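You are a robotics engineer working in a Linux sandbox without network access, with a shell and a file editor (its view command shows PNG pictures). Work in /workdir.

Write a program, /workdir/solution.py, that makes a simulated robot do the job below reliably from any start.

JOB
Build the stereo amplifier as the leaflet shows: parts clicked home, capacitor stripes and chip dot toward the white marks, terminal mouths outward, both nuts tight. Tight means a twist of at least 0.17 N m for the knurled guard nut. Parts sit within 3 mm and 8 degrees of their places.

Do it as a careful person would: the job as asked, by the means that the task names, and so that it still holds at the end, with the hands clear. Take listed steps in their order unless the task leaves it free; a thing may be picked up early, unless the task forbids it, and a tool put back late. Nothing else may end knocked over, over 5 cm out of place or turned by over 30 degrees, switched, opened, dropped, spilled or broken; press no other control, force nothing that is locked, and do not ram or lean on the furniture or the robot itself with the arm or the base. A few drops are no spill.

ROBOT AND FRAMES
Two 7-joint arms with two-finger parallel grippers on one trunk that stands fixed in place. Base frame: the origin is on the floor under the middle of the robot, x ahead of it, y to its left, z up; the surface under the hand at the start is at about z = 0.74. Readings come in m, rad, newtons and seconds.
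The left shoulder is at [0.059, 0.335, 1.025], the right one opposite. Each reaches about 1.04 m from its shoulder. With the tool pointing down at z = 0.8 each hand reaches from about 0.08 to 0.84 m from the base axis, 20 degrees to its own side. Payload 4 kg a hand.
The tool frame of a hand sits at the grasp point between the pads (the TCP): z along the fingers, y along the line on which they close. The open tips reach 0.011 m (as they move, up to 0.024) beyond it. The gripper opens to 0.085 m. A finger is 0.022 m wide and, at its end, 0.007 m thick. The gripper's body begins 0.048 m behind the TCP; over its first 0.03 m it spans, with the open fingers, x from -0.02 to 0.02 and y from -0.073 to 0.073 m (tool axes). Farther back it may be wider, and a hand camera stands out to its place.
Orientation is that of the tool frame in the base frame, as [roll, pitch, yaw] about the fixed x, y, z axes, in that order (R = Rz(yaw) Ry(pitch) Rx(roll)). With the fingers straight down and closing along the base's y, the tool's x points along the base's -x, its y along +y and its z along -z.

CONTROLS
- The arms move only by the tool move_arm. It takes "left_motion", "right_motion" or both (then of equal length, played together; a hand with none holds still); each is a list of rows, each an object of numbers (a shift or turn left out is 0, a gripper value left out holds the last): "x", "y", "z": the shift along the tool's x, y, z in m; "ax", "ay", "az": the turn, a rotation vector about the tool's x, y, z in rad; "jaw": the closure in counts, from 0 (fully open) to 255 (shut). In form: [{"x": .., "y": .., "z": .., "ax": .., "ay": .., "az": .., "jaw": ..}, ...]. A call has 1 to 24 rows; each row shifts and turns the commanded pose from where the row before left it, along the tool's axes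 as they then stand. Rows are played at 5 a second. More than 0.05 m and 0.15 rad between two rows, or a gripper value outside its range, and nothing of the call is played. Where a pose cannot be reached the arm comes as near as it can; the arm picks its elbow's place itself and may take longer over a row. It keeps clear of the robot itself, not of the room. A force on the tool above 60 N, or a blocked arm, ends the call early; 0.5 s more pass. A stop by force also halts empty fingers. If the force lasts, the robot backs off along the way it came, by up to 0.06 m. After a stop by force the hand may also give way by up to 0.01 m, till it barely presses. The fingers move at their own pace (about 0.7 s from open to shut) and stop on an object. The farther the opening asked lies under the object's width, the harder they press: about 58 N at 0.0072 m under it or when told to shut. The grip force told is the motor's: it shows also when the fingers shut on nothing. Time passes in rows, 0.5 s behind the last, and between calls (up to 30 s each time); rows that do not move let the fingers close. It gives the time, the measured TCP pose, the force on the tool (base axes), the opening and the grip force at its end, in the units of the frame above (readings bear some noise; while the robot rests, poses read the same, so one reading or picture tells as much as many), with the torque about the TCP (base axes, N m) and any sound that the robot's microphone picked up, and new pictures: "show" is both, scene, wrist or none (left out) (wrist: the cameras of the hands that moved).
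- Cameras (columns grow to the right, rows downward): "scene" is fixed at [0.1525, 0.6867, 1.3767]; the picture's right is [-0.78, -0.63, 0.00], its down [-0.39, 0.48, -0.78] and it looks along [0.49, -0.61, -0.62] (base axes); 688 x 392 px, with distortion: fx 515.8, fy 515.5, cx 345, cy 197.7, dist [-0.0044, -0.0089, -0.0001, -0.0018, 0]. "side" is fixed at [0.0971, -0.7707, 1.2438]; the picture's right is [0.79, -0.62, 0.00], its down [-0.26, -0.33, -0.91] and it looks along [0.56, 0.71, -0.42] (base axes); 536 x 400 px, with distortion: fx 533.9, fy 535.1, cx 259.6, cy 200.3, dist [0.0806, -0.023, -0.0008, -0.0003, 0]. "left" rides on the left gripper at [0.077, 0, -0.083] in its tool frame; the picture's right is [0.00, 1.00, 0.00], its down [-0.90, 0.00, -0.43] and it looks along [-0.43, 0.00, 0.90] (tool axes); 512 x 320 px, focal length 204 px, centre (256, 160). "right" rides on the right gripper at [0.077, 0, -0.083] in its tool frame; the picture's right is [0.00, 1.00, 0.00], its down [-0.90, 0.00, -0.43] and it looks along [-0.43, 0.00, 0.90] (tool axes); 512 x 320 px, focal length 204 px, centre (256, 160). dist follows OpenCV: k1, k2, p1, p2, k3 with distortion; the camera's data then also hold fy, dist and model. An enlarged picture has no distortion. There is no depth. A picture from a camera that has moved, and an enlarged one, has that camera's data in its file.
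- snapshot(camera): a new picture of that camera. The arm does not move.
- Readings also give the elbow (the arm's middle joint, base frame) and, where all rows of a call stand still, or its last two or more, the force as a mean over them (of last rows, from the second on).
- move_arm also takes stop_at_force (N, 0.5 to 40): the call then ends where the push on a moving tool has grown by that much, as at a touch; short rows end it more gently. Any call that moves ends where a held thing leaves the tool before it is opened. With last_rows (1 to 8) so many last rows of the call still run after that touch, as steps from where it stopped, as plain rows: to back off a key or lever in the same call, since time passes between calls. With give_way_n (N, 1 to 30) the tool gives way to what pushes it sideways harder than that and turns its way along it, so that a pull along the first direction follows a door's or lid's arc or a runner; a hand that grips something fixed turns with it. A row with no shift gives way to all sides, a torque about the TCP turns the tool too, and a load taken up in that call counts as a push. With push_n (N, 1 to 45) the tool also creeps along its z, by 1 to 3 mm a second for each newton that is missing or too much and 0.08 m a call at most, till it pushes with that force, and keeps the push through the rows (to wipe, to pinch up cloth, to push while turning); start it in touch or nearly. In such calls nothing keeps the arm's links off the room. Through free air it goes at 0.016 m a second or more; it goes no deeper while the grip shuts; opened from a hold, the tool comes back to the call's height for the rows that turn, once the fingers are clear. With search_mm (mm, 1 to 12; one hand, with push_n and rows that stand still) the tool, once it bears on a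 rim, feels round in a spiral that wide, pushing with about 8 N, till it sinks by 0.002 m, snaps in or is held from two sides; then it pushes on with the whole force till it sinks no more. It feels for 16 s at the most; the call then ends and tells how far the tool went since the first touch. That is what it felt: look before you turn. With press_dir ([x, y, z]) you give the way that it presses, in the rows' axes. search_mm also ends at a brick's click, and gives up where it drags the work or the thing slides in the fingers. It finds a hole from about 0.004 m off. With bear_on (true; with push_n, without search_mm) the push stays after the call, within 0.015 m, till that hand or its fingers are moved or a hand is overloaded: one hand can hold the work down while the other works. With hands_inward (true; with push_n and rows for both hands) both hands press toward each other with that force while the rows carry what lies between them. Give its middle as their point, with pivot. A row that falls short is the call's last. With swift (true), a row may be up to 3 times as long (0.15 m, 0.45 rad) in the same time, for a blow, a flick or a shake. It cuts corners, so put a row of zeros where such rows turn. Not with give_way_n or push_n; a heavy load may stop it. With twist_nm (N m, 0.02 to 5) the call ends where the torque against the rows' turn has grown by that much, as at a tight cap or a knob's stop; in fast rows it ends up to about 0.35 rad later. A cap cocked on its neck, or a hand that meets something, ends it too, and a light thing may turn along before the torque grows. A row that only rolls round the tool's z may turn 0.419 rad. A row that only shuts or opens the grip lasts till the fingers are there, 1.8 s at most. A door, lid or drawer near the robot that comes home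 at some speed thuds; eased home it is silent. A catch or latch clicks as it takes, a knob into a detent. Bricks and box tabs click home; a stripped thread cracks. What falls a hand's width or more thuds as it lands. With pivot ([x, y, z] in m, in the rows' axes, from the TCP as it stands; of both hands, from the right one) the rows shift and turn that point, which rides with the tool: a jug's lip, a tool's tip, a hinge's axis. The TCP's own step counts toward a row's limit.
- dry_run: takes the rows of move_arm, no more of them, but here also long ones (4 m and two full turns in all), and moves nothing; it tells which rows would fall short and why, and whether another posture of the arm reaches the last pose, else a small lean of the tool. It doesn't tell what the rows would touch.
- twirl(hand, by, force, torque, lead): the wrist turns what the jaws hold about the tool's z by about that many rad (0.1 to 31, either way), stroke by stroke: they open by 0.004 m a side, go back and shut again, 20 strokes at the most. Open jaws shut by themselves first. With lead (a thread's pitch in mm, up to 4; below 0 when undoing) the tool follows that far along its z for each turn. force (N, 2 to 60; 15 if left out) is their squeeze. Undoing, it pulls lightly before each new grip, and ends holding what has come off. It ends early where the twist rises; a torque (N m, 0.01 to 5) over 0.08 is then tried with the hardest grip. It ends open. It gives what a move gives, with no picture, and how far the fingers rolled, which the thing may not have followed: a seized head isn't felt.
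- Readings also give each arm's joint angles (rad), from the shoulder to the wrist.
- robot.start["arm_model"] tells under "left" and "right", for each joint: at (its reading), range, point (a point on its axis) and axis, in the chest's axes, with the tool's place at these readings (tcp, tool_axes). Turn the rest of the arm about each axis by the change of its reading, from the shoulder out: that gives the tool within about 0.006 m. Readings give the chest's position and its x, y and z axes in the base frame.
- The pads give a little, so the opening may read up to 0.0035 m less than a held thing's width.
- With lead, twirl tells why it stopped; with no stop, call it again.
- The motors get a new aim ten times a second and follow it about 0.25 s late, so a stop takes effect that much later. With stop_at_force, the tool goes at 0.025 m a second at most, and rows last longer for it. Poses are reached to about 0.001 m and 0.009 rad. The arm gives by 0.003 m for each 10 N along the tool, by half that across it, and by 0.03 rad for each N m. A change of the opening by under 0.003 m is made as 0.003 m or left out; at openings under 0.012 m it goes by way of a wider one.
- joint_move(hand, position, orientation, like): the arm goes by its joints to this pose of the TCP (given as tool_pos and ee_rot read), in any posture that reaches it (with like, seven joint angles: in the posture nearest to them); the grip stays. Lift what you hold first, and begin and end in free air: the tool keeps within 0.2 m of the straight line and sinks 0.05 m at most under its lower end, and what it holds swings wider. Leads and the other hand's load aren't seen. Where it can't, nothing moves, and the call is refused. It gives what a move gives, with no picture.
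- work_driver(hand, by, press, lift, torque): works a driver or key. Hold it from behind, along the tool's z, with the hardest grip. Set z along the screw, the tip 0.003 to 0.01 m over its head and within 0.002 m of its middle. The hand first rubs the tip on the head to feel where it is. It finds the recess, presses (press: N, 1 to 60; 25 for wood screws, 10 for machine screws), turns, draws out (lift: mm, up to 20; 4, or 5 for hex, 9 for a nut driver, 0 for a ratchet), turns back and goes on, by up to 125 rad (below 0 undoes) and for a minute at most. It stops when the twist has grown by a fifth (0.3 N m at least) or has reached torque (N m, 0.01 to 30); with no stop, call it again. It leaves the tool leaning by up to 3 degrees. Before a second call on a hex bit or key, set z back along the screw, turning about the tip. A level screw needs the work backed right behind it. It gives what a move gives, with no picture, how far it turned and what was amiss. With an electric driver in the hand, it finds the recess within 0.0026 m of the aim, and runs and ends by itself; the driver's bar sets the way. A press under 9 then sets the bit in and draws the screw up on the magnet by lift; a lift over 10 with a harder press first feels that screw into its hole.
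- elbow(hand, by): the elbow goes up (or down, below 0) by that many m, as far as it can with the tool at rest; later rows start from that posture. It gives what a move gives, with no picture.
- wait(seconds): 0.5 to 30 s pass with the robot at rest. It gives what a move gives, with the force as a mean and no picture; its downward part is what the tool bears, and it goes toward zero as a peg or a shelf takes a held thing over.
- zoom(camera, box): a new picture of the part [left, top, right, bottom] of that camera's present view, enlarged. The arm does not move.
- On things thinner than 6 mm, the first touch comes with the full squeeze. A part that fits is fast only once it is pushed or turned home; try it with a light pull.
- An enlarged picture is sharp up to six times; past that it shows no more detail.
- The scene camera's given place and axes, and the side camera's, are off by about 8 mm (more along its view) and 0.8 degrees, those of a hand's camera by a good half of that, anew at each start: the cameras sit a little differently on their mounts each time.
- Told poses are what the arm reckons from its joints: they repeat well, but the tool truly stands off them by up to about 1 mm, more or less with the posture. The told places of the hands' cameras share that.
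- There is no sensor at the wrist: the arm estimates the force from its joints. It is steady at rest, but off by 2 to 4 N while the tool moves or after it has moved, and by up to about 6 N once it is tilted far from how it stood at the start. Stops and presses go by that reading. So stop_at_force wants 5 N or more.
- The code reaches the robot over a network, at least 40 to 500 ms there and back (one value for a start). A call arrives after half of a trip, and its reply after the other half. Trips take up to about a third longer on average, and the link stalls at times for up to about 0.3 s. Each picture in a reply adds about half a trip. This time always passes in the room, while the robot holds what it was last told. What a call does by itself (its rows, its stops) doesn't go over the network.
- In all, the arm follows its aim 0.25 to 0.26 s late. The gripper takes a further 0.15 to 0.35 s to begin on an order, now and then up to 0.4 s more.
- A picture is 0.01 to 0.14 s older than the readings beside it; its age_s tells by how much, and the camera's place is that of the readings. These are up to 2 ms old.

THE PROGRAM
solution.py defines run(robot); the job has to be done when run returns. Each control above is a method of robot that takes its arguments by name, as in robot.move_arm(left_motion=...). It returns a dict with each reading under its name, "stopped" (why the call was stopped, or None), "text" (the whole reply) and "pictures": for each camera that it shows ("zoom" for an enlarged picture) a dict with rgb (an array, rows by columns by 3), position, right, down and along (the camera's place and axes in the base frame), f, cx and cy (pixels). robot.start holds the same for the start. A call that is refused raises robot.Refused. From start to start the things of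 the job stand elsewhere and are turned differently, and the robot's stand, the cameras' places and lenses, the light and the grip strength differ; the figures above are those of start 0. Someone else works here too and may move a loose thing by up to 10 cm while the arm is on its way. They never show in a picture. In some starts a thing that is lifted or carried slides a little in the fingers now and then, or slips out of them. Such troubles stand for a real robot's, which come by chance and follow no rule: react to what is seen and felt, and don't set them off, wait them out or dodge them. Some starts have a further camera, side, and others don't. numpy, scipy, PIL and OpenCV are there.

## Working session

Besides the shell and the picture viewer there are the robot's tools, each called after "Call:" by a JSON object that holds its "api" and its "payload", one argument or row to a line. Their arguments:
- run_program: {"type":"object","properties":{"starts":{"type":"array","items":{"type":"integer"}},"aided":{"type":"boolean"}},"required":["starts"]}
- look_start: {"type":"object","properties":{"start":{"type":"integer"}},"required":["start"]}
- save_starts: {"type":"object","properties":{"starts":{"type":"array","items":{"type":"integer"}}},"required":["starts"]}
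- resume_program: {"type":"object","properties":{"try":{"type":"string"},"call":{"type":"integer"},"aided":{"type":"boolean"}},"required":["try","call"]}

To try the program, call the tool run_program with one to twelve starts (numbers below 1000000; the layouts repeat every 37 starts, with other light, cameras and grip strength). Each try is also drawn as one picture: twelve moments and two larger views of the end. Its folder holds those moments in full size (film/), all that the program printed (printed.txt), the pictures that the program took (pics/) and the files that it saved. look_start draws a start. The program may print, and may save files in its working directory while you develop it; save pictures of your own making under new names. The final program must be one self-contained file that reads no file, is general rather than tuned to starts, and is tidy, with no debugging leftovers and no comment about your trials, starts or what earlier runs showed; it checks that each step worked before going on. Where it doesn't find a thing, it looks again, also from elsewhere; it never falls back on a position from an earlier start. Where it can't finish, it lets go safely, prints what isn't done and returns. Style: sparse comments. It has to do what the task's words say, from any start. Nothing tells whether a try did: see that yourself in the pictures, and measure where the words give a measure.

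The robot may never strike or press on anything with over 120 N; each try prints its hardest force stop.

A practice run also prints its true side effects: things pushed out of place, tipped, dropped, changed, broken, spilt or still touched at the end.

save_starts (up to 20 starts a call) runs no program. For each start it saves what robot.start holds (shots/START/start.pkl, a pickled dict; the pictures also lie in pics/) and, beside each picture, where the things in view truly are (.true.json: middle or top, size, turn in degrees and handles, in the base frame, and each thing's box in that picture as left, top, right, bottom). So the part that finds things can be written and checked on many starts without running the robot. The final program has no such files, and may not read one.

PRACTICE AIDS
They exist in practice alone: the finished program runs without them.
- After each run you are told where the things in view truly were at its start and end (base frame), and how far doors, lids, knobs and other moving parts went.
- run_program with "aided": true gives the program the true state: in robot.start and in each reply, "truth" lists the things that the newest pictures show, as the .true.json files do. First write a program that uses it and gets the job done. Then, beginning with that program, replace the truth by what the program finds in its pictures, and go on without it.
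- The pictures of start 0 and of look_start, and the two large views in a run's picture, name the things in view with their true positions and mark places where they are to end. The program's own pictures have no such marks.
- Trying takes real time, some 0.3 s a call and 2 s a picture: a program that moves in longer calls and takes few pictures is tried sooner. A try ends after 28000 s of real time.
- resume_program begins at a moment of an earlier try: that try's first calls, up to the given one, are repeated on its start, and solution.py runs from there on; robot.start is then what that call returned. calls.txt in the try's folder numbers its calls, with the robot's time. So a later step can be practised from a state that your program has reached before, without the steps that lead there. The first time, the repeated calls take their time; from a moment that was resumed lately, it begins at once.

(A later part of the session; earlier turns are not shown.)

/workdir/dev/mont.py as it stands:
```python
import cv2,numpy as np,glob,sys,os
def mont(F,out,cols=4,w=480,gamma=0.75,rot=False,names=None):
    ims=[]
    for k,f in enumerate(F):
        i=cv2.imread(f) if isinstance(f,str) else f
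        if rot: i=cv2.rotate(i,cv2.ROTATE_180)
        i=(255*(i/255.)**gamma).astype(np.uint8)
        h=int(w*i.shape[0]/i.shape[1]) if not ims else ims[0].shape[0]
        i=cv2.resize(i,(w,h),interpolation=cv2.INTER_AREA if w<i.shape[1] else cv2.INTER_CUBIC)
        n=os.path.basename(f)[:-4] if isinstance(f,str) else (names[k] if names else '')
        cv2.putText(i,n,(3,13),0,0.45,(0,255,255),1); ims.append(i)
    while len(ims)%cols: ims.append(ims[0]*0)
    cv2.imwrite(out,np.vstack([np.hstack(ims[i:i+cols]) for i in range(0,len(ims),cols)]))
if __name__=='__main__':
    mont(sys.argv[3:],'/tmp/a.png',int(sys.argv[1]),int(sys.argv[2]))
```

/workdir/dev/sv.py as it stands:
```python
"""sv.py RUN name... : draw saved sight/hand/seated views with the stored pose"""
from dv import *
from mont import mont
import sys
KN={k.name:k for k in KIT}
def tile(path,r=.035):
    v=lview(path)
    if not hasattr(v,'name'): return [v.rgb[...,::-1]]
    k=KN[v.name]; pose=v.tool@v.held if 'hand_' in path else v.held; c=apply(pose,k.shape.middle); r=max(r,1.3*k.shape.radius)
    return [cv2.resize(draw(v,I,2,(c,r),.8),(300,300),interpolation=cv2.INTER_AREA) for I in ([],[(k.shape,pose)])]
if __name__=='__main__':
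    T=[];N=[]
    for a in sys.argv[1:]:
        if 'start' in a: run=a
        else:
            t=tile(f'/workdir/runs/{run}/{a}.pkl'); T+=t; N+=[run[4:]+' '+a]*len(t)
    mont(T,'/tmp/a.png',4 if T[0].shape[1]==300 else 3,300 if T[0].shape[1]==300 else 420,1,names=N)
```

```bash
cd /workdir; cat src/h_workshop.py; cat src/i_grasps.py; cat dev/t_log.py dev/t_exp.py 2>/dev/null || cat src/t_log.py src/t_exp.py; ls src dev; cat dev/build.py
```

```text
# ---------------------------------------------------------------- looking about

def attitudes(leans, ways):
    """Turns of the tool: straight down, and leaning by some degrees in so many ways."""
    leans = [np.eye(3)] + [turn(heading(2 * np.pi * k / ways) * lean * DEG) for lean in leans for k in range(ways)]
    return np.array([lean @ spin(yaw * DEG) @ DOWN for lean in leans for yaw in range(0, 360, 15)])


ATTITUDES, FINE_ATTITUDES = attitudes((14, 28, 42), 8), attitudes((14, 28, 42, 54), 24)
SLANTS = [EZ] + [heading(a * DEG, 22 * DEG) for a in (180, 90, 270)]


class Workshop:
    """Both arms and what they know of the bench, in the board's frame."""

    def __init__(self, robot):
        self.robot = robot
        self.arms = [Arm(robot, hand) for hand in HANDS]
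        self.active = None
        self.board, self.leaflet = HERE, frame(p=[0.2, 0.046, TABLE])
        self.bench = bare_bench(self.leaflet)
        self.clutter, self.cleared = np.zeros((2, *Relief.SIZE), np.uint8)
        self.things, self.references = [], []
        self.wary, self.jolted = True, False

    def relief(self, without=(), bare=False):
        """What the hands must keep clear of; while the bench isn't known, they keep high."""
        relief = Relief(np.maximum(self.bench.heights, 0.09) if self.wary and not bare else self.bench.heights)
        relief.add(CHASSIS, self.board).add(BOARD, self.board)
        for thing in self.things:
            if thing not in without:
                thing.add_to(relief)
        return relief

    def park(self, arm):
        if arm.twist() > 1:
            arm.unwind(self.relief())
        arm.withdraw((0.27, 0.22, -0.02), self.relief())

    def take_turn(self, arm):
        """One arm works at a time; the other waits aside."""
        if self.active is not arm:
            self.park(self.arms[arm is self.arms[0]])
            self.active = arm

    def look(self, point, distance, width, dislike, arms=None, sights=(0, 17, 34)):
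        """A picture of the point. dislike rates directions from the point to the camera."""
        relief, options = self.relief(), []
        screens = self.relief([t for t in self.things if not t.kind or np.linalg.norm(t.spot - point) < 0.025], bare=True)
        for sight, arm in itertools.product(sights, arms or self.arms):
            back = ATTITUDES @ heading(0, np.pi - sight * DEG)
            poses = frame(ATTITUDES, point + back * distance - ATTITUDES @ CAMERA[:3, 3])
            strain = arm.strain(poses)
            hidden = ~screens.lets_see(point, point + back * distance)
            cost = (dislike(back) + 6 * np.maximum(strain - 0.25, 0) + 1.5 * np.arccos(-ATTITUDES[:, 2, 2].clip(-1, 1))
                    + 0.25 * np.abs(arm.posture(poses)[2] - arm.joints[6]) + 1.5 * (arm is not self.active) + 12 * hidden)
            options += [(cost[k], arm, poses[k]) for k in np.flatnonzero(strain < 0.9)]
        failures = 0
        for _, arm, pose in sorted(options, key=lambda option: option[0]):
            if relief.passes(pose, WIDE):
                self.take_turn(arm)
                try:
                    arm.travel(pose, relief, opening=WIDE)
                except OutOfReach:
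                    failures += 1
                    if failures < 6:
                        continue
                    raise
                arm.rest()
                return arm.photo(point, width)
        raise OutOfReach("no place to look from")

    def look_down(self, point, slant=EZ, distance=0.3, width=0.44):
        return self.look(point, distance, width, lambda back: -25 * back @ slant + 20 * (back @ slant < 0.77), sights=(14,))

    def find_board(self):
        """Sets both arms' frames roughly on the board."""
        level = 0.74 - TABLE
        for attempt in range(4):
            views = [arm.photo() for arm in self.arms]
            patches = [blue_patch(view, level) for view in views]
            found = [pose for pose, sides in patches if np.abs(sides / MM - BOARD_SIZE).max() < 30]
            if found:
                for arm in self.arms:
                    arm.agree(frame(p=-np.mean(found, 0)[:3, 3]))
                return views
            for arm in self.arms:
                spot = [0.42 + 0.05 * attempt, arm.side * (0.16 + 0.06 * attempt), 1.05]
                arm.follow(line(arm.aim, frame(DOWN, spot)))
        raise Stuck("the board isn't to be seen")

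    def calibrate(self, arm):
        """Finds how the camera sits on the hand, and sets the arm's frame on the board."""
        self.take_turn(arm)
        arm.grip(0.04)
        arm.rest()
        finger_view = arm.photo(apply(arm.tool, [0, 0, 0.003]), 0.095)
        fingers = fit_fingers(finger_view, arm.camera)
        if fingers.support < 0.86:
            self.park(arm)
            raise Trouble(f"the {arm.hand} camera doesn't make out its fingers")
        arm.mount = inverse(finger_view.told) @ finger_view.tool @ inverse(fingers.pose) @ finger_view.pose
        sightings = []
        for yaw, x, y in ((0, 0, 35), (0, 0, -35), (90, 0, 0), (180, 0, 0), (45, 0, 0), (135, 0, 0), (20, -20, 0)):
            around = heading(np.pi + arm.side * yaw * DEG, 17 * DEG)
            spot = np.array([x, y, 0]) * MM
            view = self.look(spot, 0.27, 0.42 if 40 < yaw < 140 else 0.36, lambda back: -150 * back @ around, [arm], (17,))
            seen = fit_board(view, sightings[-1][1].pose if sightings else blue_patch(view, 0)[0])
            log('cal', arm.hand, yaw, seen.support); keep(view, f'cal_{arm.hand}_{len(sightings)}')
            if seen.support > 0.6:
                sightings.append((view, seen))
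            if len(sightings) == 4:
                arm.mount, board, misses = solve_mount(sightings, finger_view, fingers, arm.mount)
                log('mount', fingers.support, gap(HERE, arm.mount) / np.repeat([MM, DEG], 3), 'board', gap(HERE, board) / np.repeat([MM, DEG], 3), misses.round(1))
                keep(finger_view, f'fin_{arm.hand}')
                return arm.agree(inverse(board))
        raise Trouble(f"the {arm.hand} camera couldn't be set on the board")

    def note_fixtures(self, views):
        """Finds the leaflet in the first views, and keeps pictures of the bare chassis."""
        seen = fit_leaflet(views)
        log('leaflet', seen.support, gap(HERE, seen.pose) / np.repeat([MM, DEG], 3))
        if seen.support > 0.5:
            self.leaflet = seen.pose
            self.bench = bare_bench(self.leaflet)
        spots = np.array([[0.04, -0.01, 0], [0.04, 0.11, 0]])
        self.references = [(spot, self.look_down(spot)) for spot in spots]
        for _, view in self.references: keep(view, 'ref')

    def find_board_again(self):
        built = [thing for thing in self.things if thing.place is not None]
        for slant in SLANTS:
            self.wary = True
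            guess, sides = blue_patch(self.look_down(self.board[:3, 3], slant, 0.34, 0.56), 0)
            guess = guess @ frame(p=EX * (BOARD_SIZE[0] * MM - sides[0]) / 2)  # the guard plate may hide its far side
            view = self.look_down(guess[:3, 3], slant, 0.27, 0.38)
            view.screens += [(thing.kind.shape, guess @ thing.place) for thing in built]
            seen = fit_board(view, guess)
            log('REFIND', keep(view, 'refind'), sides * 1e3, seen.support, gap(HERE, guess) / np.repeat([MM, DEG], 3), gap(HERE, seen.pose) / np.repeat([MM, DEG], 3))
            if seen.support > 0.55:
                board = frame(turn_onto(seen.pose[:3, 2], EZ) @ seen.pose[:3, :3], seen.pose[:3, 3] * [1, 1, 0])
                if np.abs(apply(board, BOARD_RIM.hull) - apply(self.board, BOARD_RIM.hull)).max() > 1.5 * MM:
                    self.board = board
                for thing in built:
                    thing.see(thing.kind, self.board @ thing.place)
                self.wary = self.jolted = False
                return
        raise Stuck("the board isn't to be found again")

    def parts(self):
        parts = [(t.kind.shape, t.pose) for t in self.things if t.kind]
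        return parts + [(shape, lifted(pose, -0.017)) for shape, pose in parts if shape.radius > 0.1]

    def known(self):
        return [(HOLDERS, HERE), (CHASSIS, self.board), (BOARD, self.board), (LEAFLET, self.leaflet), *self.parts()]

    def survey(self, slant, near=None):
        """Looks over the bench from above, or only near a point; gives the pictures."""
        x, y = np.meshgrid(np.arange(-0.3, 0.35, 0.01), np.arange(-0.52, 0.6, 0.01), indexing="ij")
        cells, views = np.stack([x, y, 0 * x + MAT + 0.006], -1), []
        unseen = np.abs((x - 0.01) / 0.33) ** 2.5 + np.abs((y - 0.03) / 0.53) ** 2.5 < 1
        if near is not None:
            unseen = np.hypot(x - near[0], y - near[1]) < 0.13
        for side in (y < 0, y >= 0)[::1 if self.active is self.arms[1] else -1]:
            while True:
                unseen &= self.relief(bare=True).height(cells, 8) < MAT + MM
                gain = cv2.GaussianBlur((unseen & side).astype(np.float32), (0, 0), 6, borderType=cv2.BORDER_CONSTANT)
                nearby = np.linalg.norm(cells - self.active.tool[:3, 3], axis=2)
                i, j = np.unravel_index((gain * (unseen & side) / (0.6 + nearby)).argmax(), gain.shape)
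                if gain[i, j] < 0.02 or not unseen[i, j]:
                    break
                unseen[max(i - 2, 0):i + 3, max(j - 2, 0):j + 3] = False
                with contextlib.suppress(OutOfReach):
                    views.append(self.look_down(cells[i, j], slant))
                    log('sv', cells[i, j], float(gain[i, j]), keep(views[-1], 'sv'))
                    self.note_patches(views[-1], odd_patches(views[-1], self.known()))
                    unseen[unseen] = ~views[-1].shows(cells[unseen], 14, self.known())
        self.wary = False
        return views

    def search_chassis(self):
        """Takes the first pictures of the chassis again, to see what has come to lie on it."""
        for spot, before in self.references:
            arm = self.arms[HANDS.index(before.hand)]
            self.take_turn(arm)
            with contextlib.suppress(OutOfReach):
                arm.travel(self.board @ before.tool, self.relief(), opening=WIDE)
                arm.rest()
                view = arm.photo(apply(self.board, spot), 0.44)
                for patch in changed_patches(view, before, self.board, self.parts()):
                    log('changed', keep(view, 'again') if 0 else '', patch.points.mean(0) * 1e3, patch.width, patch.length, float(patch.tint))
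                    self.note_thing(patch, 2.6 - 4 * min(patch.tint, 0.4) + (patch.width < 13))
                keep(view, 'again')

    def note_patches(self, view, patches):
        for patch in patches:
            spot = patch.points.mean(0)
            if patch.width > 65 and patch.tint > 0.3 or patch.cut and abs(spot[1] - 0.04) > 0.485 and patch.length > 60:
                self.note_clutter(patch.points)
            else:
                self.note_thing(patch, patch.cut + 2 * (patch.width < 19) + angle(view.pose[:3, 3] - spot, EZ))

    def note_thing(self, patch, doubt):
        thing = Thing(patch.points.mean(0), cv2.convexHull(patch.points[:, :2].astype(np.float32))[:, 0], doubt)
        twins = [t for t in self.things if not t.kind and np.linalg.norm((t.spot - thing.spot)[:2]) < 0.02]
        if patch.length < 120 and all(doubt < twin.doubt for twin in twins):
            self.things = [t for t in self.things if t not in twins] + [thing]

    def look_closely(self, point, earlier, width=0.115):
        """A slanting close view, from another side than the earlier ones."""
        sides = [unit((view.pose[:3, 3] - point)[:2]) for view in earlier]

        def dislike(back):
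            alike = sum(3 * np.maximum(unit(back[:, :2]) @ side + 0.4, 0) ** 2 for side in sides)
            return ((np.arccos(back[:, 2]) - 36 * DEG) / (11 * DEG)) ** 2 + alike

        return self.look(point, 0.2, width, dislike)

    def note_clutter(self, points, there=True):
        """Large things such as cloths are taken for steep heaps. Where a part has been recognised there is none."""
        cells = self.bench.cells(points)
        if there:
            self.clutter[cells[:, 0], cells[:, 1]] = 1
            self.clutter = cv2.morphologyEx(self.clutter, cv2.MORPH_CLOSE, np.ones((9, 9)))
        else:
            self.cleared |= cv2.dilate(cv2.fillConvexPoly(0 * self.cleared, cv2.convexHull(cells[:, ::-1].copy()), 1), disc(13))
        if there or (self.clutter & self.cleared).any():
            self.clutter &= 1 - self.cleared
            depth = cv2.distanceTransform(cv2.morphologyEx(self.clutter, cv2.MORPH_OPEN, np.ones((13, 13))), cv2.DIST_L2, 3) * MM
            heap = np.where(depth > 0, TABLE + np.minimum(0.025 + 2 * depth, 0.115), TABLE)
            self.bench = Relief(np.maximum(bare_bench(self.leaflet).heights, heap).astype(np.float32))

    def missing(self):
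        return [kind for kind in KIT if sum(thing.kind is kind for thing in self.things) < len(kind.places)]

    def loose(self, kinds=KIT):
        return [thing for thing in self.things if thing.kind in kinds and thing.place is None]

    def screens(self, near, without=None):
        """The board, the chassis and the parts that may hide something near a point."""
        parts = [t for t in self.things if t.kind and t is not without and np.linalg.norm(t.spot - near) < 0.13]
        return [(BOARD, self.board), (CHASSIS, self.board)] + [(t.kind.shape, t.pose) for t in parts]

    def guesses(self, views, spot, tilted, earlier=()):
        ground = bare_bench(self.leaflet).add(CHASSIS, self.board).add(BOARD, self.board)
        for thing in self.things:
            if thing.place is not None:
                thing.add_to(ground)
        kinds = [kind for kind in self.missing() if kind is not PLATE]
        found = recognise(views, spot, floors_round(spot, ground), kinds, tilted, self.screens(spot), earlier)
        spots = np.array([thing.spot for thing in self.things if thing.kind] + [EZ])
        return [g for g in found if np.linalg.norm(spots - apply(g.pose, g.kind.shape.middle), axis=1).min() > 0.01]

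    def examine(self, thing):
        """Looks at a thing from several sides; it stays on the list only if it is a missing part."""
        views, guesses, spot = [], [], thing.spot
        try:
            while len(views) < 4:
                views.append(self.look_closely(spot, views))
                guesses = self.guesses(views, spot, False, guesses[:1])
                if len(views) > 1 and not (guesses and convincing(guesses[0])):
                    guesses = sorted(guesses + self.guesses(views, spot, True), key=lambda guess: -guess.merit)
                best = guesses[0] if guesses else Guess(None, None, 0, -1)
                log('exam', spot * 1e3, keep(views[-1], 'close'), best.kind and best.kind.name, best.support, best.merit, guesses and lead(guesses))
                if len(views) > 1 and convincing(best) and lead(guesses, len(views) < 4) > (15, 10, 4)[len(views) - 2]:
< truncated lines 268-313 >
...ts, near=None):
        """Searches till no part of these kinds is missing; all over the bench, or only near a point."""
        for slant in slants:
            if PLATE in kinds and PLATE in self.missing():
                self.find_plate(slant, near)
            if not set(kinds) & set(self.missing()) - {PLATE}:
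                continue
            log('search', [k.name for k in self.missing()], near)
            first, done = self.wary, []
            views = self.survey(slant, near)
            self.examine_all(done)
            by_chassis = near is None or np.linalg.norm(near - apply(self.board, CHASSIS.middle)) < 0.3
            if set(kinds) & set(self.missing()) and by_chassis and not first:
                self.search_chassis()
                self.examine_all(done)
            if self.missing():
                for view in views:
                    self.note_patches(view, odd_patches(view, self.known()))
                self.examine_all(done)


# ---------------------------------------------------------------- how to hold a part

SLACK = 7 * MM
Grasps = namedtuple("Grasps", "turns widths spots costs")
Move = namedtuple("Move", "cost arm grasp hold width start end")


@functools.lru_cache(None)
def grasps_of(kind):
    """Ways to hold a kind: the tool's turns in the part's frame, and for each some places of the TCP with their costs."""
    rows = []
    for side, tilt in itertools.product(kind.sides, np.arange(0, 360, 10) * DEG):
        size, closing = np.r_[side.section, side.top - side.bottom], np.eye(3)[side.axis]
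        middle = EZ * (side.top + side.bottom) / 2
        patch = np.stack(np.meshgrid(*(np.linspace(-s, s, int(s / 0.4) + 1) for s in size * (1 - closing) / 2)), -1).reshape(-1, 3)
        ahead = turn(closing * tilt) @ (EX if side.axis == 2 else -EZ)
        across = np.cross(closing, ahead)
        x, z = patch @ across, patch @ ahead
        steps = np.arange(-8, 9) * max(1.5, np.ptp(x) / 16) if kind.folds or abs(ahead[2]) < 0.999 else np.zeros(17)
        offset, depth = (a.ravel() for a in np.meshgrid(steps, z.min() + np.arange(3, 24) * (1 if np.ptp(z) > 14 else 0.7)))
        inset = np.minimum(FINGER / MM - np.abs(x - offset[:, None]), depth[:, None] - z)
        touch = np.clip(inset, 0, 1)
        touch /= touch.sum(1, keepdims=True) + 1e-9
        spread = np.sqrt(np.maximum(touch @ (x * x + z * z) - (touch @ x) ** 2 - (touch @ z) ** 2, 1e-3))
        tips = middle + offset[:, None] * across + depth[:, None] * ahead
        costs = (7 / spread + 5 / inset.max(1).clip(0.01, 8) + 0.04 * np.abs(touch @ x - offset) + 0.03 * np.abs(touch @ x)
                 + 0.05 * np.maximum(depth - z.min() - 14, 0))
        lowest = tips[:, 2] - FINGER / MM * abs(across[2]) - 38 * max(ahead[2], 0)
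        costs[(costs > 11) | (lowest < side.floor) | (depth - (kind.shape.hull / MM - middle).dot(ahead).min() > 36)] = np.inf
        width = size[side.axis] * MM
        for sense in (1, -1):
            rows.append((np.c_[sense * across, sense * closing, ahead], width, tips * MM - ahead * tip_depth(width), costs))
    return Grasps(*(np.array(column) for column in zip(*rows)))


class Stand:
    """What it costs each arm to use each grasp on a part that stands in one of some poses.

    shunned lists arms with the tool poses in which they had trouble.
    """

    def __init__(self, arms, kind, poses, relief, shunned, lean=65 * DEG, lean_cost=1.0):
        grasps = self.grasps = grasps_of(kind)
        self.arms, self.poses = arms, poses
        self.costs = np.full((len(arms), *grasps.costs.shape), np.inf, np.float32)
        self.choice = np.zeros(self.costs.shape, np.uint8)
        for k, pose in enumerate(poses):
            tools = pose @ frame(grasps.turns, grasps.spots.mean(1))
            leans, skews = np.arccos(-tools[:, 2, 2].clip(-1, 1)), np.abs(tools[:, 2, 1])
            strains = np.array([np.maximum(arm.strain(tools), arm.strain(shifted(tools, EZ * 0.05))) for arm in arms])
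            efforts = 5 * np.maximum(strains - 0.3, 0) ** 2 + 0.3 * strains + lean_cost * leans ** 2 + 2 * skews
            for arm, tool in shunned:
                near = np.linalg.norm(tools[:, :3, 3] - tool[:3, 3], axis=1) < 0.035
                efforts[arms.index(arm)] += 2.5 * near * ((tools[:, :3, :3] * tool[:3, :3]).sum((1, 2)) > 2.8)
            efforts[(strains > 0.92) | (leans > lean + 0.01) | (skews > 0.6)] = np.inf
            for g in np.flatnonzero(np.isfinite(efforts).any(0)):
                worth = np.isfinite(grasps.costs[g]) & (efforts[:, g, None] < self.costs[:, g]).any(0)
                worth[worth] = relief.admits(tools[g, :3, :3], apply(pose, grasps.spots[g, worth]), grasps.widths[g] + SLACK)
                better = worth & (efforts[:, g, None] < self.costs[:, g])
                self.costs[:, g] = np.where(better, efforts[:, g, None], self.costs[:, g])
                self.choice[:, g][better] = k
        self.usable = np.isfinite(self.costs).any((0, 2))

    def move_to(self, other):
        """The best way to take the part from here to there."""
        shared = np.flatnonzero(self.usable & other.usable)
        if not len(shared):
            return Move(np.inf, *[None] * 6)
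        costs = self.costs[:, shared] + other.costs[:, shared] + self.grasps.costs[shared]
        a, g, m = np.unravel_index(costs.argmin(), costs.shape)
        cost, g = costs[a, g, m], shared[g]
        return Move(cost, self.arms[a], (a, g), frame(self.grasps.turns[g], self.grasps.spots[g, m]), self.grasps.widths[g],
                    self.poses[self.choice[a, g, m]], other.poses[other.choice[a, g, m]])


def views_of(kind, pose):
    """The poses that tell the same of a part; a round one is first spun till its x is level."""
    if not kind.folds:
        pose = pose @ frame(spin(np.arctan2(-pose[2, 0], pose[2, 1])))
        return pose @ kind.twins[::2 if abs(pose[2, 2]) > 0.8 else 12]
    return pose @ kind.twins


def resting(kind, R, spot):
    return frame(R, spot - [*(R @ kind.shape.middle)[:2], (kind.shape.hull @ R[2]).min()])


def free_spots(arms, relief, near):
    """Level places with room round them to put a part down on, the best first."""
    x, y = np.meshgrid(np.arange(-0.26, 0.13, 0.01), np.arange(-0.42, 0.45, 0.01), indexing="ij")
    spots = np.stack([x, y, 0 * x], -1).reshape(-1, 3)
    spots[:, 2] = relief.height(spots)
    ring = heading(np.arange(16) * np.pi / 8, np.full(16, np.pi / 2)).T
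    level = (np.abs(relief.height(spots[:, None] + 0.035 * ring) - spots[:, 2:]).max(1) < MM) & (spots[:, 2] < MAT + MM)
    spots = spots[level & (relief.height(spots, 30) < spots[:, 2] + MM)]
    crowding = sum(np.mean(relief.height(spots[:, None] + r * ring, 14) > spots[:, 2:] + 0.01, 1) for r in (0.05, 0.075, 0.1))
    spans = np.array([np.abs(np.linalg.norm((spots - arm.shoulder)[:, :2], axis=1) - 0.53) for arm in arms])
    costs = 1.5 * crowding + 8 * spans.min(0) + 5 * spans.max(0) + np.linalg.norm(spots - near, axis=1)
    while np.isfinite(costs).any():
        spot = spots[costs.argmin()]
        costs[np.linalg.norm(spots - spot, axis=1) < 0.09] = np.inf
        yield spot


def plan(arms, kind, pose, place, relief, shunned):
    """The next move toward the place, if any, and whether it ends there or on the bench, for a new grasp."""
    detour = 3.5
    here = Stand(arms, kind, views_of(kind, pose), relief, shunned)
    there = Stand(arms, kind, views_of(kind, lifted(place, kind.short)), relief, shunned, kind.lean, 3.0)
    direct = here.move_to(there)
    best, total = direct, direct.cost
    rests = kind.turns(kind.ups, 30 * DEG) if here.usable.any() and there.usable.any() else []
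    for k, spot in enumerate(free_spots(arms, relief, pose[:3, 3]) if rests else ()):
        if total < 2 * grasps_of(kind).costs.min() + detour + 2 + 6 * k or k > 3:
            break
        stages = [Stand(arms, kind, views_of(kind, resting(kind, R, spot)), relief, shunned) for R in rests]
        onward = np.array([stage.move_to(there).cost for stage in stages])
        moves = [here.move_to(stage) for stage in stages]
        for stage, move, rest in zip(stages, moves, onward):
            if np.isfinite(move.cost) and not np.isfinite(rest):
                rest = detour + min([stage.move_to(stages[j]).cost + onward[j] for j in np.argsort(onward)[:12]])
            if move.cost + detour + rest < total:
                best, total = move, move.cost + detour + rest
    return (best if np.isfinite(total) else None), best is direct


def pressing_poses(arms, top, relief, shift=0 * EZ):
    """Arms, and poses in which their shut finger tips touch the top of a part and can go on by the shift; the best first."""
    corners = np.c_[oblong(22, 14) * MM, np.full(4, tip_depth(SHUT))] @ np.swapaxes(FINE_ATTITUDES, 1, 2)
    lowest = corners[..., 2:] < corners[..., 2:].min(1, keepdims=True) + 0.5 * MM
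    poses = frame(FINE_ATTITUDES, top - (corners * lowest).sum(1) / lowest.sum(1))
    options = []
    for arm in arms:
        strain = np.maximum(arm.strain(poses), arm.strain(shifted(poses, shift)))
        costs = strain.clip(0.3) + 4 * np.arccos(-poses[:, 2, 2].clip(-1, 1)) + 0.05 * np.abs(arm.posture(poses)[2] - arm.joints[6])
        options += [(costs[k] + 0.2 * (arm is not arms[0]), arm, poses[k]) for k in np.flatnonzero(strain < 0.9)]
    for _, arm, pose in sorted(options, key=lambda option: option[0]):
        if relief.admits(pose[:3, :3], pose[:3, 3] - EZ * 2 * MM + np.outer((0, 0.5, 1), shift), SHUT).all():
            yield arm, pose


def ways_out(kind, pose, relief):
    """Shifts that take a part into the open and toward the board without meeting anything, the best first."""
    hull, ring = apply(pose, kind.shape.hull), heading(np.arange(24) * np.pi / 12, np.full(24, np.pi / 2)).T

    def cost(shift):
        met = (relief.height(hull + shift * np.linspace(0.2, 1, 8)[:, None, None]) > hull[:, 2] + MM).mean()
        round_it = relief.height(hull.mean(0) + shift + ring * np.array([0.025, 0.045, 0.07])[:, None, None])
        return met + np.clip(round_it - hull[:, 2].min(), 0, 0.03).mean() + 0.04 * np.linalg.norm(hull.mean(0) + shift + 0.1 * EX)

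    return sorted([*ring * 0.04, *ring[::2] * 0.07], key=cost)


import pickle, time, collections, traceback, resource
np.set_printoptions(precision=1, suppress=True, linewidth=220)
_n = collections.Counter(); _t0 = time.time(); _calls = [0]
def log(*a):
    with open('log.txt', 'a') as f: print(f'[{time.time()-_t0:.0f}]', *(f'{x:.2f}' if isinstance(x, float) else x for x in a), file=f)
def _vd(v): return {k: x for k, x in v.__dict__.items() if k in ('rgb','f','centre','size','told','pose','hand','opening','tool','held','name')}
def keep(v, n):
    _n[n] += 1; n = f'{n}_{_n[n]:03d}'
    pickle.dump(_vd(v), open(n + '.pkl', 'wb')); return n
def extra(reply):
    return ' | '.join(l for l in reply['text'].split('\n') if not re.match(r'\s*(left_|right_|time_s|chest|(left|right) joints allow)', l))[:400].replace('the force on the tool changed by as much as was asked; the commanded pose now lies on the row\'s line, as far along as the tool got', 'touch')
def checkpoint(w, name):
    d = dict(things=[{**t.__dict__, 'kind': t.kind.name} for t in w.things if t.kind], leaflet=w.leaflet, board=w.board, clutter=np.packbits(w.clutter), active=w.active.hand,
             references=[(s, _vd(v)) for s, v in w.references] if name == 'p0' else None,
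             arms=[{k: v for k, v in a.__dict__.items() if k not in ('robot', 'reply')} for a in w.arms])
    pickle.dump(d, open(name + '.ck', 'wb')); log('CKPT', name, 'time', w.active.reply['time_s'], 'cpu', time.process_time(), 'MB', resource.getrusage(0).ru_maxrss // 1024)
def restore(robot, path):
    d = pickle.load(open(path, 'rb')); w = Assembly.__new__(Assembly); w.robot = robot; w.arms = []
    for s in d['arms']:
        a = Arm.__new__(Arm); a.__dict__.update(s); a.robot = robot; w.arms.append(a)
    w.active = w.arms[HANDS.index(d['active'])]; w.leaflet = d['leaflet']; w.board = d['board']; w.bench = bare_bench(w.leaflet); w.wary = w.jolted = False
    w.cleared = np.zeros(Relief.SIZE, np.uint8); w.clutter = np.unpackbits(d['clutter'])[:Relief.SIZE.prod()].reshape(Relief.SIZE); w.note_clutter(NOTHING)
    w.things, w.references, w.shunned, w.doubts, w.errand, w.thing = [], [], [], [], None, None
    for s, vd in pickle.load(open(re.sub(r'p\d+\.ck', 'p0.ck', path), 'rb'))['references']:
        v = View.__new__(View); v.__dict__.update(vd); v.screens = [(hand_screen(v.opening), v.tool)]; w.references.append((s, v))
    for s in d['things']:
        t = Thing(None); t.__dict__.update(s); t.kind = [k for k in KIT if k.name == s['kind']][0]; w.things.append(t)
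    for a in w.arms: a.rest()
    return w
def build(w, skip=0, stop=99):
    todo = [(k, p) for k in KIT for p in k.places]
    for n, (kind, place) in list(enumerate(todo))[skip:stop]:
        w.build_in(kind, place); checkpoint(w, f'p{n + 1}')
def finish(w):
    log('DOUBTS', w.doubts); print('doubts', w.doubts); w.clear_off(); log('END')

def twist_test(w):
    for thing in [t for t in w.things if t.kind is NUT]:
        move, last = plan(w.arms, NUT, thing.pose, thing.pose, w.relief([thing]), [])
        e = Errand(w, thing, move); arm = move.arm; w.take_turn(arm)
        arm.travel(lifted(move.start @ move.hold, 0.05), w.relief(), opening=e.opening, onward=0.053)
        pose, ray = e.sight(move.start); arm.settle(lifted(pose @ move.hold, .02)); arm.settle(pose @ move.hold, 0.5 * MM)
        arm.rest(); t0 = arm.reply[arm.hand + '_ft_torque'][2]; arm.grip(0.0); arm.rest(); T0 = arm.tool; out = []
        for k in range(25):
            q = t0 - arm.reply[arm.hand + '_ft_torque'][2]; out.append(f'{gap(T0, arm.tool)[5]:.3f}:{q:.2f}')
            if abs(q) > .4: break
            arm.play([arm.aim @ frame(spin(.008))] * 3)
        log('TWIST', arm.hand, arm.opening * 1e3, *out); arm.grip(e.opening); arm.rise(.05)

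def run(robot):
    w = Assembly(robot)
    try:
        w.prepare(); checkpoint(w, 'p0')
        build(w)
        twist_test(w)
    except Exception:
        log('CRASH', traceback.format_exc()); print(traceback.format_exc()[-200:])
    finish(w)
dev:
S.py
ba0.py
board_p.pkl
build.py
common.py
dbl.py
drag.py
ds.py
dv.py
e1.py
ed.py
evalplan.py
evalrec.py
evalsv.py
fitboard.py
fithand.py
fitparts.py
hold.py
kindtmp.py
lg.sh
lib0.py
lint.py
mkposes.py
mock.py
mont.py
parts.py
poses.pkl
q.py
q2.py
rl.py
show.py
stats.py
sv.py
t_data.py
t_exp.py
t_jm.py
t_log.py
t_res.py
t_survey.py

src:
a_geometry.py
b_shapes.py
c_fit.py
d_bench.py
e_arm.py
f_survey.py
g_recognise.py
h_workshop.py
i_grasps.py
j_assembly.py
import glob,sys
src=''.join(open(f).read() for f in sorted(glob.glob('/workdir/src/[a-y]_*.py')))
open('/workdir/dev/S.py','w').write(src)
if len(sys.argv)>1:
    open('/workdir/solution.py','w').write(src+''.join(open(f).read() for f in sys.argv[1:] if f!='final'))
```

```bash
cd /workdir; sed -n 290,400p src/e_arm.py; sed -n 1,125p src/j_assembly.py
```

```text
    def unwind(self, relief, load=NOTHING):
        """Brings the joints back to their easy posture, high over the table's near side."""
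        log('UNWIND', self.hand, self.joints, self.swivel())
        self.withdraw((0.36, -0.03, 0.02), relief, load)
        goal = frame(spin(self.side * 1.5) @ DOWN, self.tool[:3, 3])
        told, easy = inverse(self.agreed) @ goal, np.r_[self.EASY, self.posture(goal)[2]]
        flipped = wrapped(easy * [1, 1, 1, 1, 1, -1, 1] + [0, 0, 0, 0, np.pi, 0, np.pi])
        for like in (easy, flipped, easy):
            with contextlib.suppress(OutOfReach):
                self.order("joint_move", hand=self.hand, position=told[:3, 3].tolist(), like=like.tolist(),
                           orientation=Rotation.from_matrix(told[:3, :3]).as_euler("xyz").tolist())
                self.aim = self.tool
            log('unwound', self.joints, self.swivel(), self.twist())
            if self.twist() < 0.6:
                return

    def tuck_elbow(self):
        swivel = self.swivel()
        if swivel > 0.9:
            _, _, up, _, sin = self.elbow_circle(self.tool[:3, 3] - self.WRIST * self.tool[:3, 2])
            by = self.UPPER * sin[0] * up[2] * (np.cos(0.4) - np.cos(swivel))
            with contextlib.suppress(OutOfReach):
                self.order("elbow", hand=self.hand, by=float(by))

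    def photo(self, point=None, width=None):
        """An enlarged picture, about `width` wide at the point; the whole picture without one."""
        if point is None:
            picture = self.robot.snapshot(camera=self.hand)["pictures"][self.hand]
        else:
            local = apply(inverse(self.tool @ self.camera @ self.mount), point)
            wide = int(np.clip(self.f * width / local[2], 88, self.size[0])) // 8 * 8
            box = np.array([wide, wide * self.size[1] // self.size[0]])
            corner = np.clip(self.centre + self.f * local[:2] / local[2] - box / 2, 0, self.size - box).astype(int)
            picture = self.robot.zoom(camera=self.hand, box=[*map(int, corner), *map(int, corner + box)])["pictures"]["zoom"]
        view = View(picture, self.hand, self.opening)
        view.told = self.agreed @ view.told
        return self.placed(view)

    def placed(self, view):
        view.pose = view.told @ self.mount
        view.tool = view.told @ inverse(self.camera)
        view.screens = [(hand_screen(view.opening), view.tool)]
        return view


# ---------------------------------------------------------------- taking a part and putting it in

def shifts_in_hand(kind, closing, ray):
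    """How a held part may have moved: which way, how many mm, by how many degrees, with what play, and how unlikely."""
    if ray is None:
        yield -EZ, 0, 0, (0.12, 0.25, 0.15), 0
    else:
        yield from ((ray, far, 0, (0.25, 0.25, 0.6), 0.011 * abs(far)) for far in (0, -2, 2))
    for far in (2, 4, 6.5, 9):
        yield -EZ, far, 0, (0.25, 0.25, 1.5), 0.06 + 0.004 * far
    for far, swing in itertools.product((0, 3), (-8, 8, -17, 17)):
        yield -EZ, far, swing, (0.15, 0.25, 0.3 + 0.4 * far), 0.06 + 0.004 * (far + abs(swing))
    for aside, far, swing in itertools.product((-45, -20, 20, 45), (3, 5.5, 8, 10.5), (0, -12, 12) if kind.folds else [0]):
        yield turn(closing * aside * DEG) @ -EZ, far, swing, (0.8, 0.25, 1.2), 0.17


class Errand:
    """One move of one part by one hand. held is the part's pose in the tool's frame."""

    def __init__(self, shop, thing, move):
        self.shop, self.thing, self.move = shop, thing, move
        self.arm, self.kind, self.held = move.arm, thing.kind, inverse(move.hold)
        self.opening, self.window = move.width + SLACK, min(0.075 + 2.2 * thing.kind.shape.radius, 0.4)
        self.taken, self.carrying, self.snaps = False, False, 0

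    def middle(self):
        return apply(self.arm.tool @ self.held, self.kind.shape.middle)

    def clicked(self):
        """Whether the part was heard to snap in, and not to pop out again."""
        return self.shop.snaps() > self.snaps

    def sight(self, pose):
        """The part's pose as the hand above it sees it, and the way from it to the camera."""
        kind, spot = self.kind, self.thing.spot
        self.arm.rest()
        view, screens, best = self.arm.photo(spot, self.window), self.shop.screens(spot, self.thing), None
        for shift in [0 * EZ] + [4 * MM * heading(a * DEG) for a in range(0, 360, 60)]:
            prior = held_loosely(shifted(pose, shift), np.eye(3), (3, 3, 0.25), (0.3, 0.3, 4))
            seen = rated([view], kind, prior[0], (3, 2, 1, 0.6, 0.5), prior, screens)
            best = seen if best is None or seen.merit > best.merit else best
            if convincing(best) and best.support > 0.78:
                break
        view.held, view.name = pose, kind.name
        log('sight', keep(view, 'sight'), best.support, best.merit, (best.pose[:3, 3] - pose[:3, 3]) * 1e3, gap(pose, best.pose)[3:] / DEG)
        if best.support < (0.62 if best.merit > 5 else 0.8):
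            raise Gone(f"the {kind.name} isn't where it was")
        if marks_elsewhere(view, kind, best.pose, screens):
            raise Gone(f"the {kind.name} seems to lie another way round")
        return kind.twin_near(best.pose, pose), view.pose[:3, 3] - spot

    def reach_round(self, pose, ray):
        """Lowers the fingers beside the part. Where they come near the ground, they feel for it and so correct the pose."""
        arm, move = self.arm, self.move
        fingers = apply(move.start @ move.hold, hand_points(round(self.opening / MM))[0])
        room, grasp = self.shop.relief([self.thing]).room(fingers, 0), pose @ move.hold
        depth = room + 2.5 * MM if room < 3 * MM else 0
        arm.settle(lifted(grasp, 0.03), 0.8 * MM)
        if arm.feel_down(grasp[2, 3] - depth, 7) > depth + 3 * MM:
            raise Blocked(f"the fingers met something beside the {self.kind.name}")
        log('down', room * 1e3, (arm.tool[:3, 3] - grasp[:3, 3]) * 1e3, arm.force)
        if depth:
            arm.follow([lifted(arm.aim, grasp[2, 3] - depth - arm.aim[2, 3])] * 2)
            ground = arm.tool[2, 3] - grasp[2, 3] + room
            log('ground', ground * 1e3, arm.force)
            if ground > -1.5 * MM:
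                return shifted(pose, ray / ray[2] * ground)
        return pose

    def pick(self):
        shop, arm, move, middle = self.shop, self.arm, self.move, self.kind.shape.middle
        shop.take_turn(arm)
        pose = lifted(move.start, 0.4 * self.thing.error)
        arm.travel(lifted(pose @ move.hold, 0.05), shop.relief(), opening=self.opening, onward=0.053)
        pose, ray = self.sight(pose)
        pose = self.reach_round(pose, ray)
        arm.settle(pose @ move.hold, 0.5 * MM)
        self.held = shifted(self.held, (apply(inverse(arm.tool) @ pose, middle) - apply(self.held, middle)) * [1, 0, 1])
        arm.grip(move.width - 9 * MM)
        log('grip', arm.opening * 1e3, move.width * 1e3, arm.force, gap(pose @ move.hold, arm.tool)[:3] * 1e3, arm.reply[arm.hand + '_grasp_force'])
        if not -3.6 * MM < arm.opening - move.width < 1.6 * MM:
            raise Gone(f"the fingers didn't close on the {self.kind.name} as they should")
        arm.holding, self.taken, self.carrying = arm.opening, True, True
        arm.rise(0.045)
        arm.rest()
        self.see_hold(arm.photo(self.middle(), self.window), ray)

    def see_hold(self, view, ray=None):
        """Measures how the part sits between the pads. It may have slid or swung since it was last seen.

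        Just after the pick it may also be off along the ray on which it was sighted, or have rolled between the pads.
        """
        kind, pose, closing = self.kind, view.tool @ self.held, view.tool[:3, 1]
        middle, fits = apply(pose, kind.shape.middle), []
        screens = self.shop.screens(middle, self.thing)
        loose = [1, 1, 1, 1, 1, 0.08 if ray is not None and kind is CAPACITOR else 1]
        for way, far, swing, play, doubt in shifts_in_hand(kind, closing, ray):
            way, Q = unit(way - closing * (way @ closing)), turn(closing * swing * DEG)
            start = frame(Q, middle - Q @ middle + way * far * MM) @ pose
            _, stiff = held_loosely(start, np.c_[np.cross(closing, way), closing, way], play, (0.3, 2 if swing else 0.4, 0.3))
            seen = fit([view], kind.shape, start, (2, 1.2, 0.8, 0.5), (start, stiff * np.outer(loose, loose)), screens)
            fits.append((seen.support - doubt, seen.pose))
            if fits[0][0] > 0.8:
                break
        new = inverse(view.tool) @ kind.twin_near(max(fits, key=lambda f: f[0])[1], pose)
        view.held, view.name = self.held, kind.name
        log('hand', keep(view, 'hand'), fits[0][0], max(f[0] for f in fits), int(np.argmax([f[0] for f in fits])), (apply(new, kind.shape.middle) - apply(self.held, kind.shape.middle)) * 1e3, (self.held[:3, :3] @ gap(self.held, new)[3:] / DEG)[1], self.arm.opening * 1e3)
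        self.held = new

    def carry(self, pose, height):
        """Brings the part so high over a pose."""
        shape = self.kind.shape
        load = apply(self.held, np.vstack([shape.hull[::3], shape.edge[::8]]))
        self.arm.travel(lifted(pose, height) @ inverse(self.held), self.shop.relief([self.thing]), load, onward=height + 0.004)
        self.arm.rest()

    def let_go(self, pose):
        self.arm.grip(self.opening)
        self.thing.see(self.kind, pose)
        self.carrying = False
        self.arm.rise(0.05)

    def put_down(self, pose):
```

```bash
cd /workdir; sed -n 262,316p src/h_workshop.py; grep -n "CKPT" runs/023_start116/log.txt | tail -2; awk '/CKPT p/{n=NR} {a[NR]=$0} END{for(i=n;i<=NR && i<n+70;i++)print substr(a[i],1,210)}' runs/023_start116/log.txt
```

```text
                guesses = self.guesses(views, spot, False, guesses[:1])
                if len(views) > 1 and not (guesses and convincing(guesses[0])):
                    guesses = sorted(guesses + self.guesses(views, spot, True), key=lambda guess: -guess.merit)
                best = guesses[0] if guesses else Guess(None, None, 0, -1)
                log('exam', spot * 1e3, keep(views[-1], 'close'), best.kind and best.kind.name, best.support, best.merit, guesses and lead(guesses))
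                if len(views) > 1 and convincing(best) and lead(guesses, len(views) < 4) > (15, 10, 4)[len(views) - 2]:
                    self.note_clutter(apply(best.pose, best.kind.shape.hull), False)
                    thing.marks_seen = lead(guesses) > 4
                    return thing.see(best.kind, best.pose)
                if len(views) > 1 and best.merit < (0, 15, 15)[len(views) - 2]:
                    break
                if convincing(best):
                    spot = apply(best.pose, best.kind.shape.middle)
        except OutOfReach:
            pass
        self.things.remove(thing)

    def look_again(self, thing):
        """Examines the spot where a lost part was last seen."""
        self.things.append(Thing(thing.spot, apply(thing.pose, thing.kind.shape.hull)[:, :2]))
        self.examine(self.things[-1])

    def examine_all(self, done):
        """Examines things, the likeliest and nearest first, till no part is missing; done collects their spots."""
        while set(self.missing()) - {PLATE} and not all(thing.kind for thing in self.things):
            spots = np.array([thing.spot for thing in self.things if thing.kind] + [EZ])
            thing = min((thing for thing in self.things if not thing.kind),
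                        key=lambda t: max(t.doubt, 0.9) + 1.5 * np.linalg.norm(t.spot - self.active.tool[:3, 3])
                        + 4 * (np.linalg.norm((spots - t.spot)[:, :2], axis=1).min() < 0.03))
            if any(np.linalg.norm(thing.spot - spot) < 0.008 for spot in done):
                self.things.remove(thing)
            else:
                done.append(thing.spot)
                self.examine(thing)
        self.things = [thing for thing in self.things if thing.kind]

    def find_plate(self, slant, near):
        """The guard plate is too long for a close look. It comes on rails behind the board."""
        spots = [(0.135, 0.046), (0.05, 0.3), (0.05, -0.22), (-0.17, 0.2), (-0.17, -0.12)] if near is None else [near[:2]]
        for spot in spots:
            with contextlib.suppress(OutOfReach):
                pose, sides = orange_patch(self.look_down(np.r_[spot, -0.01], slant, 0.33, 0.6), -0.01)
                log('orange', pose[:3, 3] * 1e3, sides * 1e3)
                if sides[1] > 0.13:
                    across = pose[:3, 0] * np.sign(pose[0, 0] or 1)
                    views = [self.look_down(pose[:3, 3], unit(EZ - lean * across), 0.28, 0.4) for lean in (-0.1, 0.55)]
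                    seen = fit_plate(views)
                    log('plate', seen.support, gap(HERE, seen.pose) / np.repeat([MM, DEG], 3), [keep(view, 'plate') for view in views])
                    if seen.support > 0.6:
                        return self.things.append(Thing(None).see(PLATE, seen.pose))

    def gather(self, kinds, slants, near=None):
        """Searches till no part of these kinds is missing; all over the bench, or only near a point."""
        for slant in slants:
            if PLATE in kinds and PLATE in self.missing():
562:[1621] CKPT p8 time 1065.00 cpu 87.92 MB 237
586:[1701] CKPT p9 time 1118.30 cpu 91.37 MB 237
[1701] CKPT p9 time 1118.30 cpu 91.37 MB 237
[1702] == PLAN heat sink left 0 0 1.59 True [-139.8  476.6  -17. ] [48.  0. 15.]
[1703]     go left 22 0 False [ 0.6  1.2 -0.2  0.6  0.4  1.7  0.9] 0.19
[1706]     went [-0.4  0.6  0.2  1.8 -0.2  0.7 -0.1] -0.13
[1708] sight sight_016 0.93 168.83 [-0.4 -0.3 -0. ] [ 0.2 -0.1  0. ]
[1708]   doubles [168.4]
[1711]    feel 0.72 [-1.5 -1.3  0.1] False
[1711] down 8.82 [0.2 0.2 0.7] [-1.5 -1.3  0.1]
[1715] grip 30.00 30.00 [-1.5 -0.7 -0.2] [-0.  -0.7 -0.8] 41.00
[1718] hand hand_028 0.83 0.83 0 [-0.3  0.1 -0.1] 0.27 30.00
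[1718]     go left 20 0 True [-0.4  0.6  0.2  1.8 -0.2  0.7 -0.1] -0.13
[1721] HEARD left heard: thud | stopped in row 8 (left hand): the held thing left the tool; the commanded pose is now the measured one
[1721] SLIP left [-75.5 313.5 124.9] 20.40 30.00 heard: thud | stopped in row 8 (left hand): the held thing left the tool; the commanded pose is now the measured one
[1721] TROUBLE Gone the part slipped out [-75.5 313.5 124.9]
[1721] search ['heat sink'] [-0.1  0.3  0.1]
[1721]     go left 6 0 False [ 0.   0.5  0.3  1.8 -0.2  0.9 -0.7] -0.15
[1722]     went [ 0.2  0.2  0.3  2.   0.2  0.8 -0.6] -0.06
[1723] sv [-0.1  0.3 -0. ] 0.89 sv_018
[1724]     go left 4 0 False [ 0.2  0.2  0.3  2.   0.2  0.8 -0.6] -0.06
[1725]     went [ 0.   0.4  0.3  1.7  0.   0.9 -0.4] -0.11
[1726] sv [ 0.   0.4 -0. ] 0.04 sv_019
[1726]     go left 6 0 False [ 0.   0.4  0.3  1.7  0.   0.8 -0.4] -0.10
[1728]     went [-0.4  0.6  0.2  1.9 -0.1  0.7  0.1] -0.07
[1729] exam [-167.7  410.2  -16. ] close_040 heat sink 0.89 75.57 64.21
[1730]     go left 14 0 False [-0.4  0.6  0.2  1.9 -0.1  0.7  0.1] -0.07
[1732]     went [-0.7  0.5 -0.4  2.   0.3  0.6  1.4] 0.19
[1734] exam [-171.6  406.3  -19.4] close_041 heat sink 0.74 59.05 59.05
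[1871] DRAG heat sink [-170.3  407.8  -17.5] [ -0. -70.   0.]
[1890]     go left 2 0 False [-0.7  0.5 -0.4  2.   0.3  0.6  1.4] 0.20
[1891]     went [-0.7  0.6 -0.3  2.   0.3  0.6  1.5] 0.20
[1895]    feel 9.75 [0.5 1.  0.1] True
[1897]    feel 9.75 [0.2 1.1 0. ] True
[1903]   push 6 {} [-169.   338.5   19.5] F [-1.   4.1  4.8] 
[1906]   push 2 {} [-169.1  337.5   19.5] F [-0.9  2.9  2.5] 
[1906] TROUBLE Gone the heat sink has been drawn out [-169.1  337.5   19.5]
[1908] search ['heat sink'] [-0.2  0.4 -0. ]
[1908]     go left 6 0 False [-0.6  0.5 -0.4  2.1  0.3  0.6  1.3] 0.18
[1909]     went [-1.1  0.3 -0.4  1.9 -0.2  1.   1.6] 0.14
[1910] sv [-0.2  0.4 -0. ] 0.90 sv_020
[1911]     go left 6 0 False [-1.1  0.3 -0.4  1.9 -0.2  1.   1.6] 0.14
[1913]     went [-0.8  0.6 -0.5  1.5  0.   1.2  1.6] 0.29
[1914] sv [-0.1  0.3 -0. ] 0.02 sv_021
[1914]     go left 4 0 False [-0.8  0.6 -0.5  1.5  0.   1.2  1.6] 0.29
[1916]     went [-0.4  0.5 -0.3  2.1  0.2  0.6  1. ] 0.15
[1918] exam [-168.   337.5  -16. ] close_042 heat sink 0.84 109.08 82.49
[1918]     go left 16 0 False [-0.4  0.5 -0.3  2.1  0.2  0.6  1. ] 0.15
[1921]     went [-0.2  0.5  0.3  2.  -0.2  0.7 -0.4] -0.14
[1923] exam [-169.6  338.4  -16.8] close_043 heat sink 0.84 107.72 107.72
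[2053] DRAG heat sink [-169.6  338.1  -16.9] [ -0. -70.   0.]
[2072]     go left 6 0 False [-0.2  0.5  0.3  2.  -0.2  0.7 -0.4] -0.14
[2073]     went [-0.3  0.5  0.1  2.1 -0.1  0.5  0.1] -0.02
[2077]    feel 9.38 [-2.1 -0.3  0.7] True
[2078]    feel 9.38 [-1.8 -0.5  0. ] True
[2085]   push 6 {} [-168.2  269.1   19.4] F [-1.3  3.4  4.8] 
[2087]   push 2 {} [-168.6  268.    19.5] F [-1.1  3.1  2.9] 
[2087] TROUBLE Gone the heat sink has been drawn out [-168.6  268.    19.5]
[2089] search ['heat sink'] [-0.2  0.3 -0. ]
[2090]     go left 8 0 False [-0.   0.4  0.1  2.1 -0.1  0.6 -0.1] -0.04
[2091]     went [-0.7  0.2 -0.1  2.1 -0.3  0.9  1.4] 0.02
[2092] sv [-0.2  0.3 -0. ] 0.90 sv_022
[2093]     go left 4 0 False [-0.7  0.2 -0.1  2.1 -0.3  0.9  1.3] 0.02
[2094]     went [-0.6  0.3 -0.2  1.8 -0.2  0.9  1.5] 0.09
[2095] sv [-0.1  0.3 -0. ] 0.04 sv_023
[2095]     go left 4 0 False [-0.6  0.3 -0.2  1.8 -0.2  0.9  1.5] 0.09
[2096]     went [-0.1  0.5 -0.1  2.1  0.1  0.6  1. ] 0.07
[2098] exam [-166.9  267.8  -16. ] close_044 heat sink 0.82 105.63 78.42
[2098]     go left 16 0 False [-0.1  0.5 -0.1  2.1  0.1  0.6  1. ] 0.06
[2101]     went [ 0.1  0.5  0.5  2.1 -0.4  0.6 -0.5] -0.21
[2103] exam [-169.1  268.2  -16.8] close_045 heat sink 0.84 107.84 107.84
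[2229] DRAG heat sink [-169.3  268.1  -16.9] [ -0. -70.   0.]
```

```bash
cd /workdir; grep -n "SINK" -A12 src/b_shapes.py | head -80; cd dev; python3 sv.py 023_start116 close_042 close_043 hand_028 sight_016
```

```text
287:SINK = Kind("heat sink", sink_shape(), 2, (0.48, -0.94), [(48, 0, 15)], [Side(0, (30, 32), 0, 22), Side(1, (30, 32), 5, 22, 5.5)],
288-            [EZ, EX], lean=30, rim=PIN_TOP, push=0)
289-SLEEVE = Kind("sleeve", sleeve_shape(), 0, NEUTRAL, [(x, y, 0) for x, y in POSTS],
290-              [barrel_side(13, 0, 41.3), Side(2, (10, 10), 0, 41.3)], [EZ, EY], reversible=True, lean=30, rim=POST_TOP, push=0)
291-PLATE = Kind("guard plate", plate_shape(), 2, (0.7, -0.9), [(48, 0, 42)], [Side(0, (46, 150), 0, 5)], [],
292-             lean=30, rim=POST_TOP, push=0)
293-NUT = Kind("nut", nut_shape(), 0, (0.2, -0.84), [(x, y, 46.8) for x, y in POSTS], [barrel_side(21.6, 4, 12.5)], [EZ, EY],
294-           lean=0, rim=POST_TOP, push=0)
295-VOLUME = Kind("volume knob", knob_shape(14.45), 0, NEUTRAL, [(*SHAFTS[2], 6.5)], [barrel_side(28.8, 0, 15.5)], [EZ, EY],
296-              lean=20, rim=SHAFT_TOP)
297-TONE = Kind("tone knob", knob_shape(10.5), 0, NEUTRAL, [(x, y, 6.5) for x, y in SHAFTS[:2]], [barrel_side(20.6, 0, 15.5)],
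298-            [EZ, EY], lean=20, rim=SHAFT_TOP)
299:KIT = RELAY, FUSE, CHIP, TERMINAL, CHOKE, CAPACITOR, SINK, SLEEVE, PLATE, NUT, VOLUME, TONE
```

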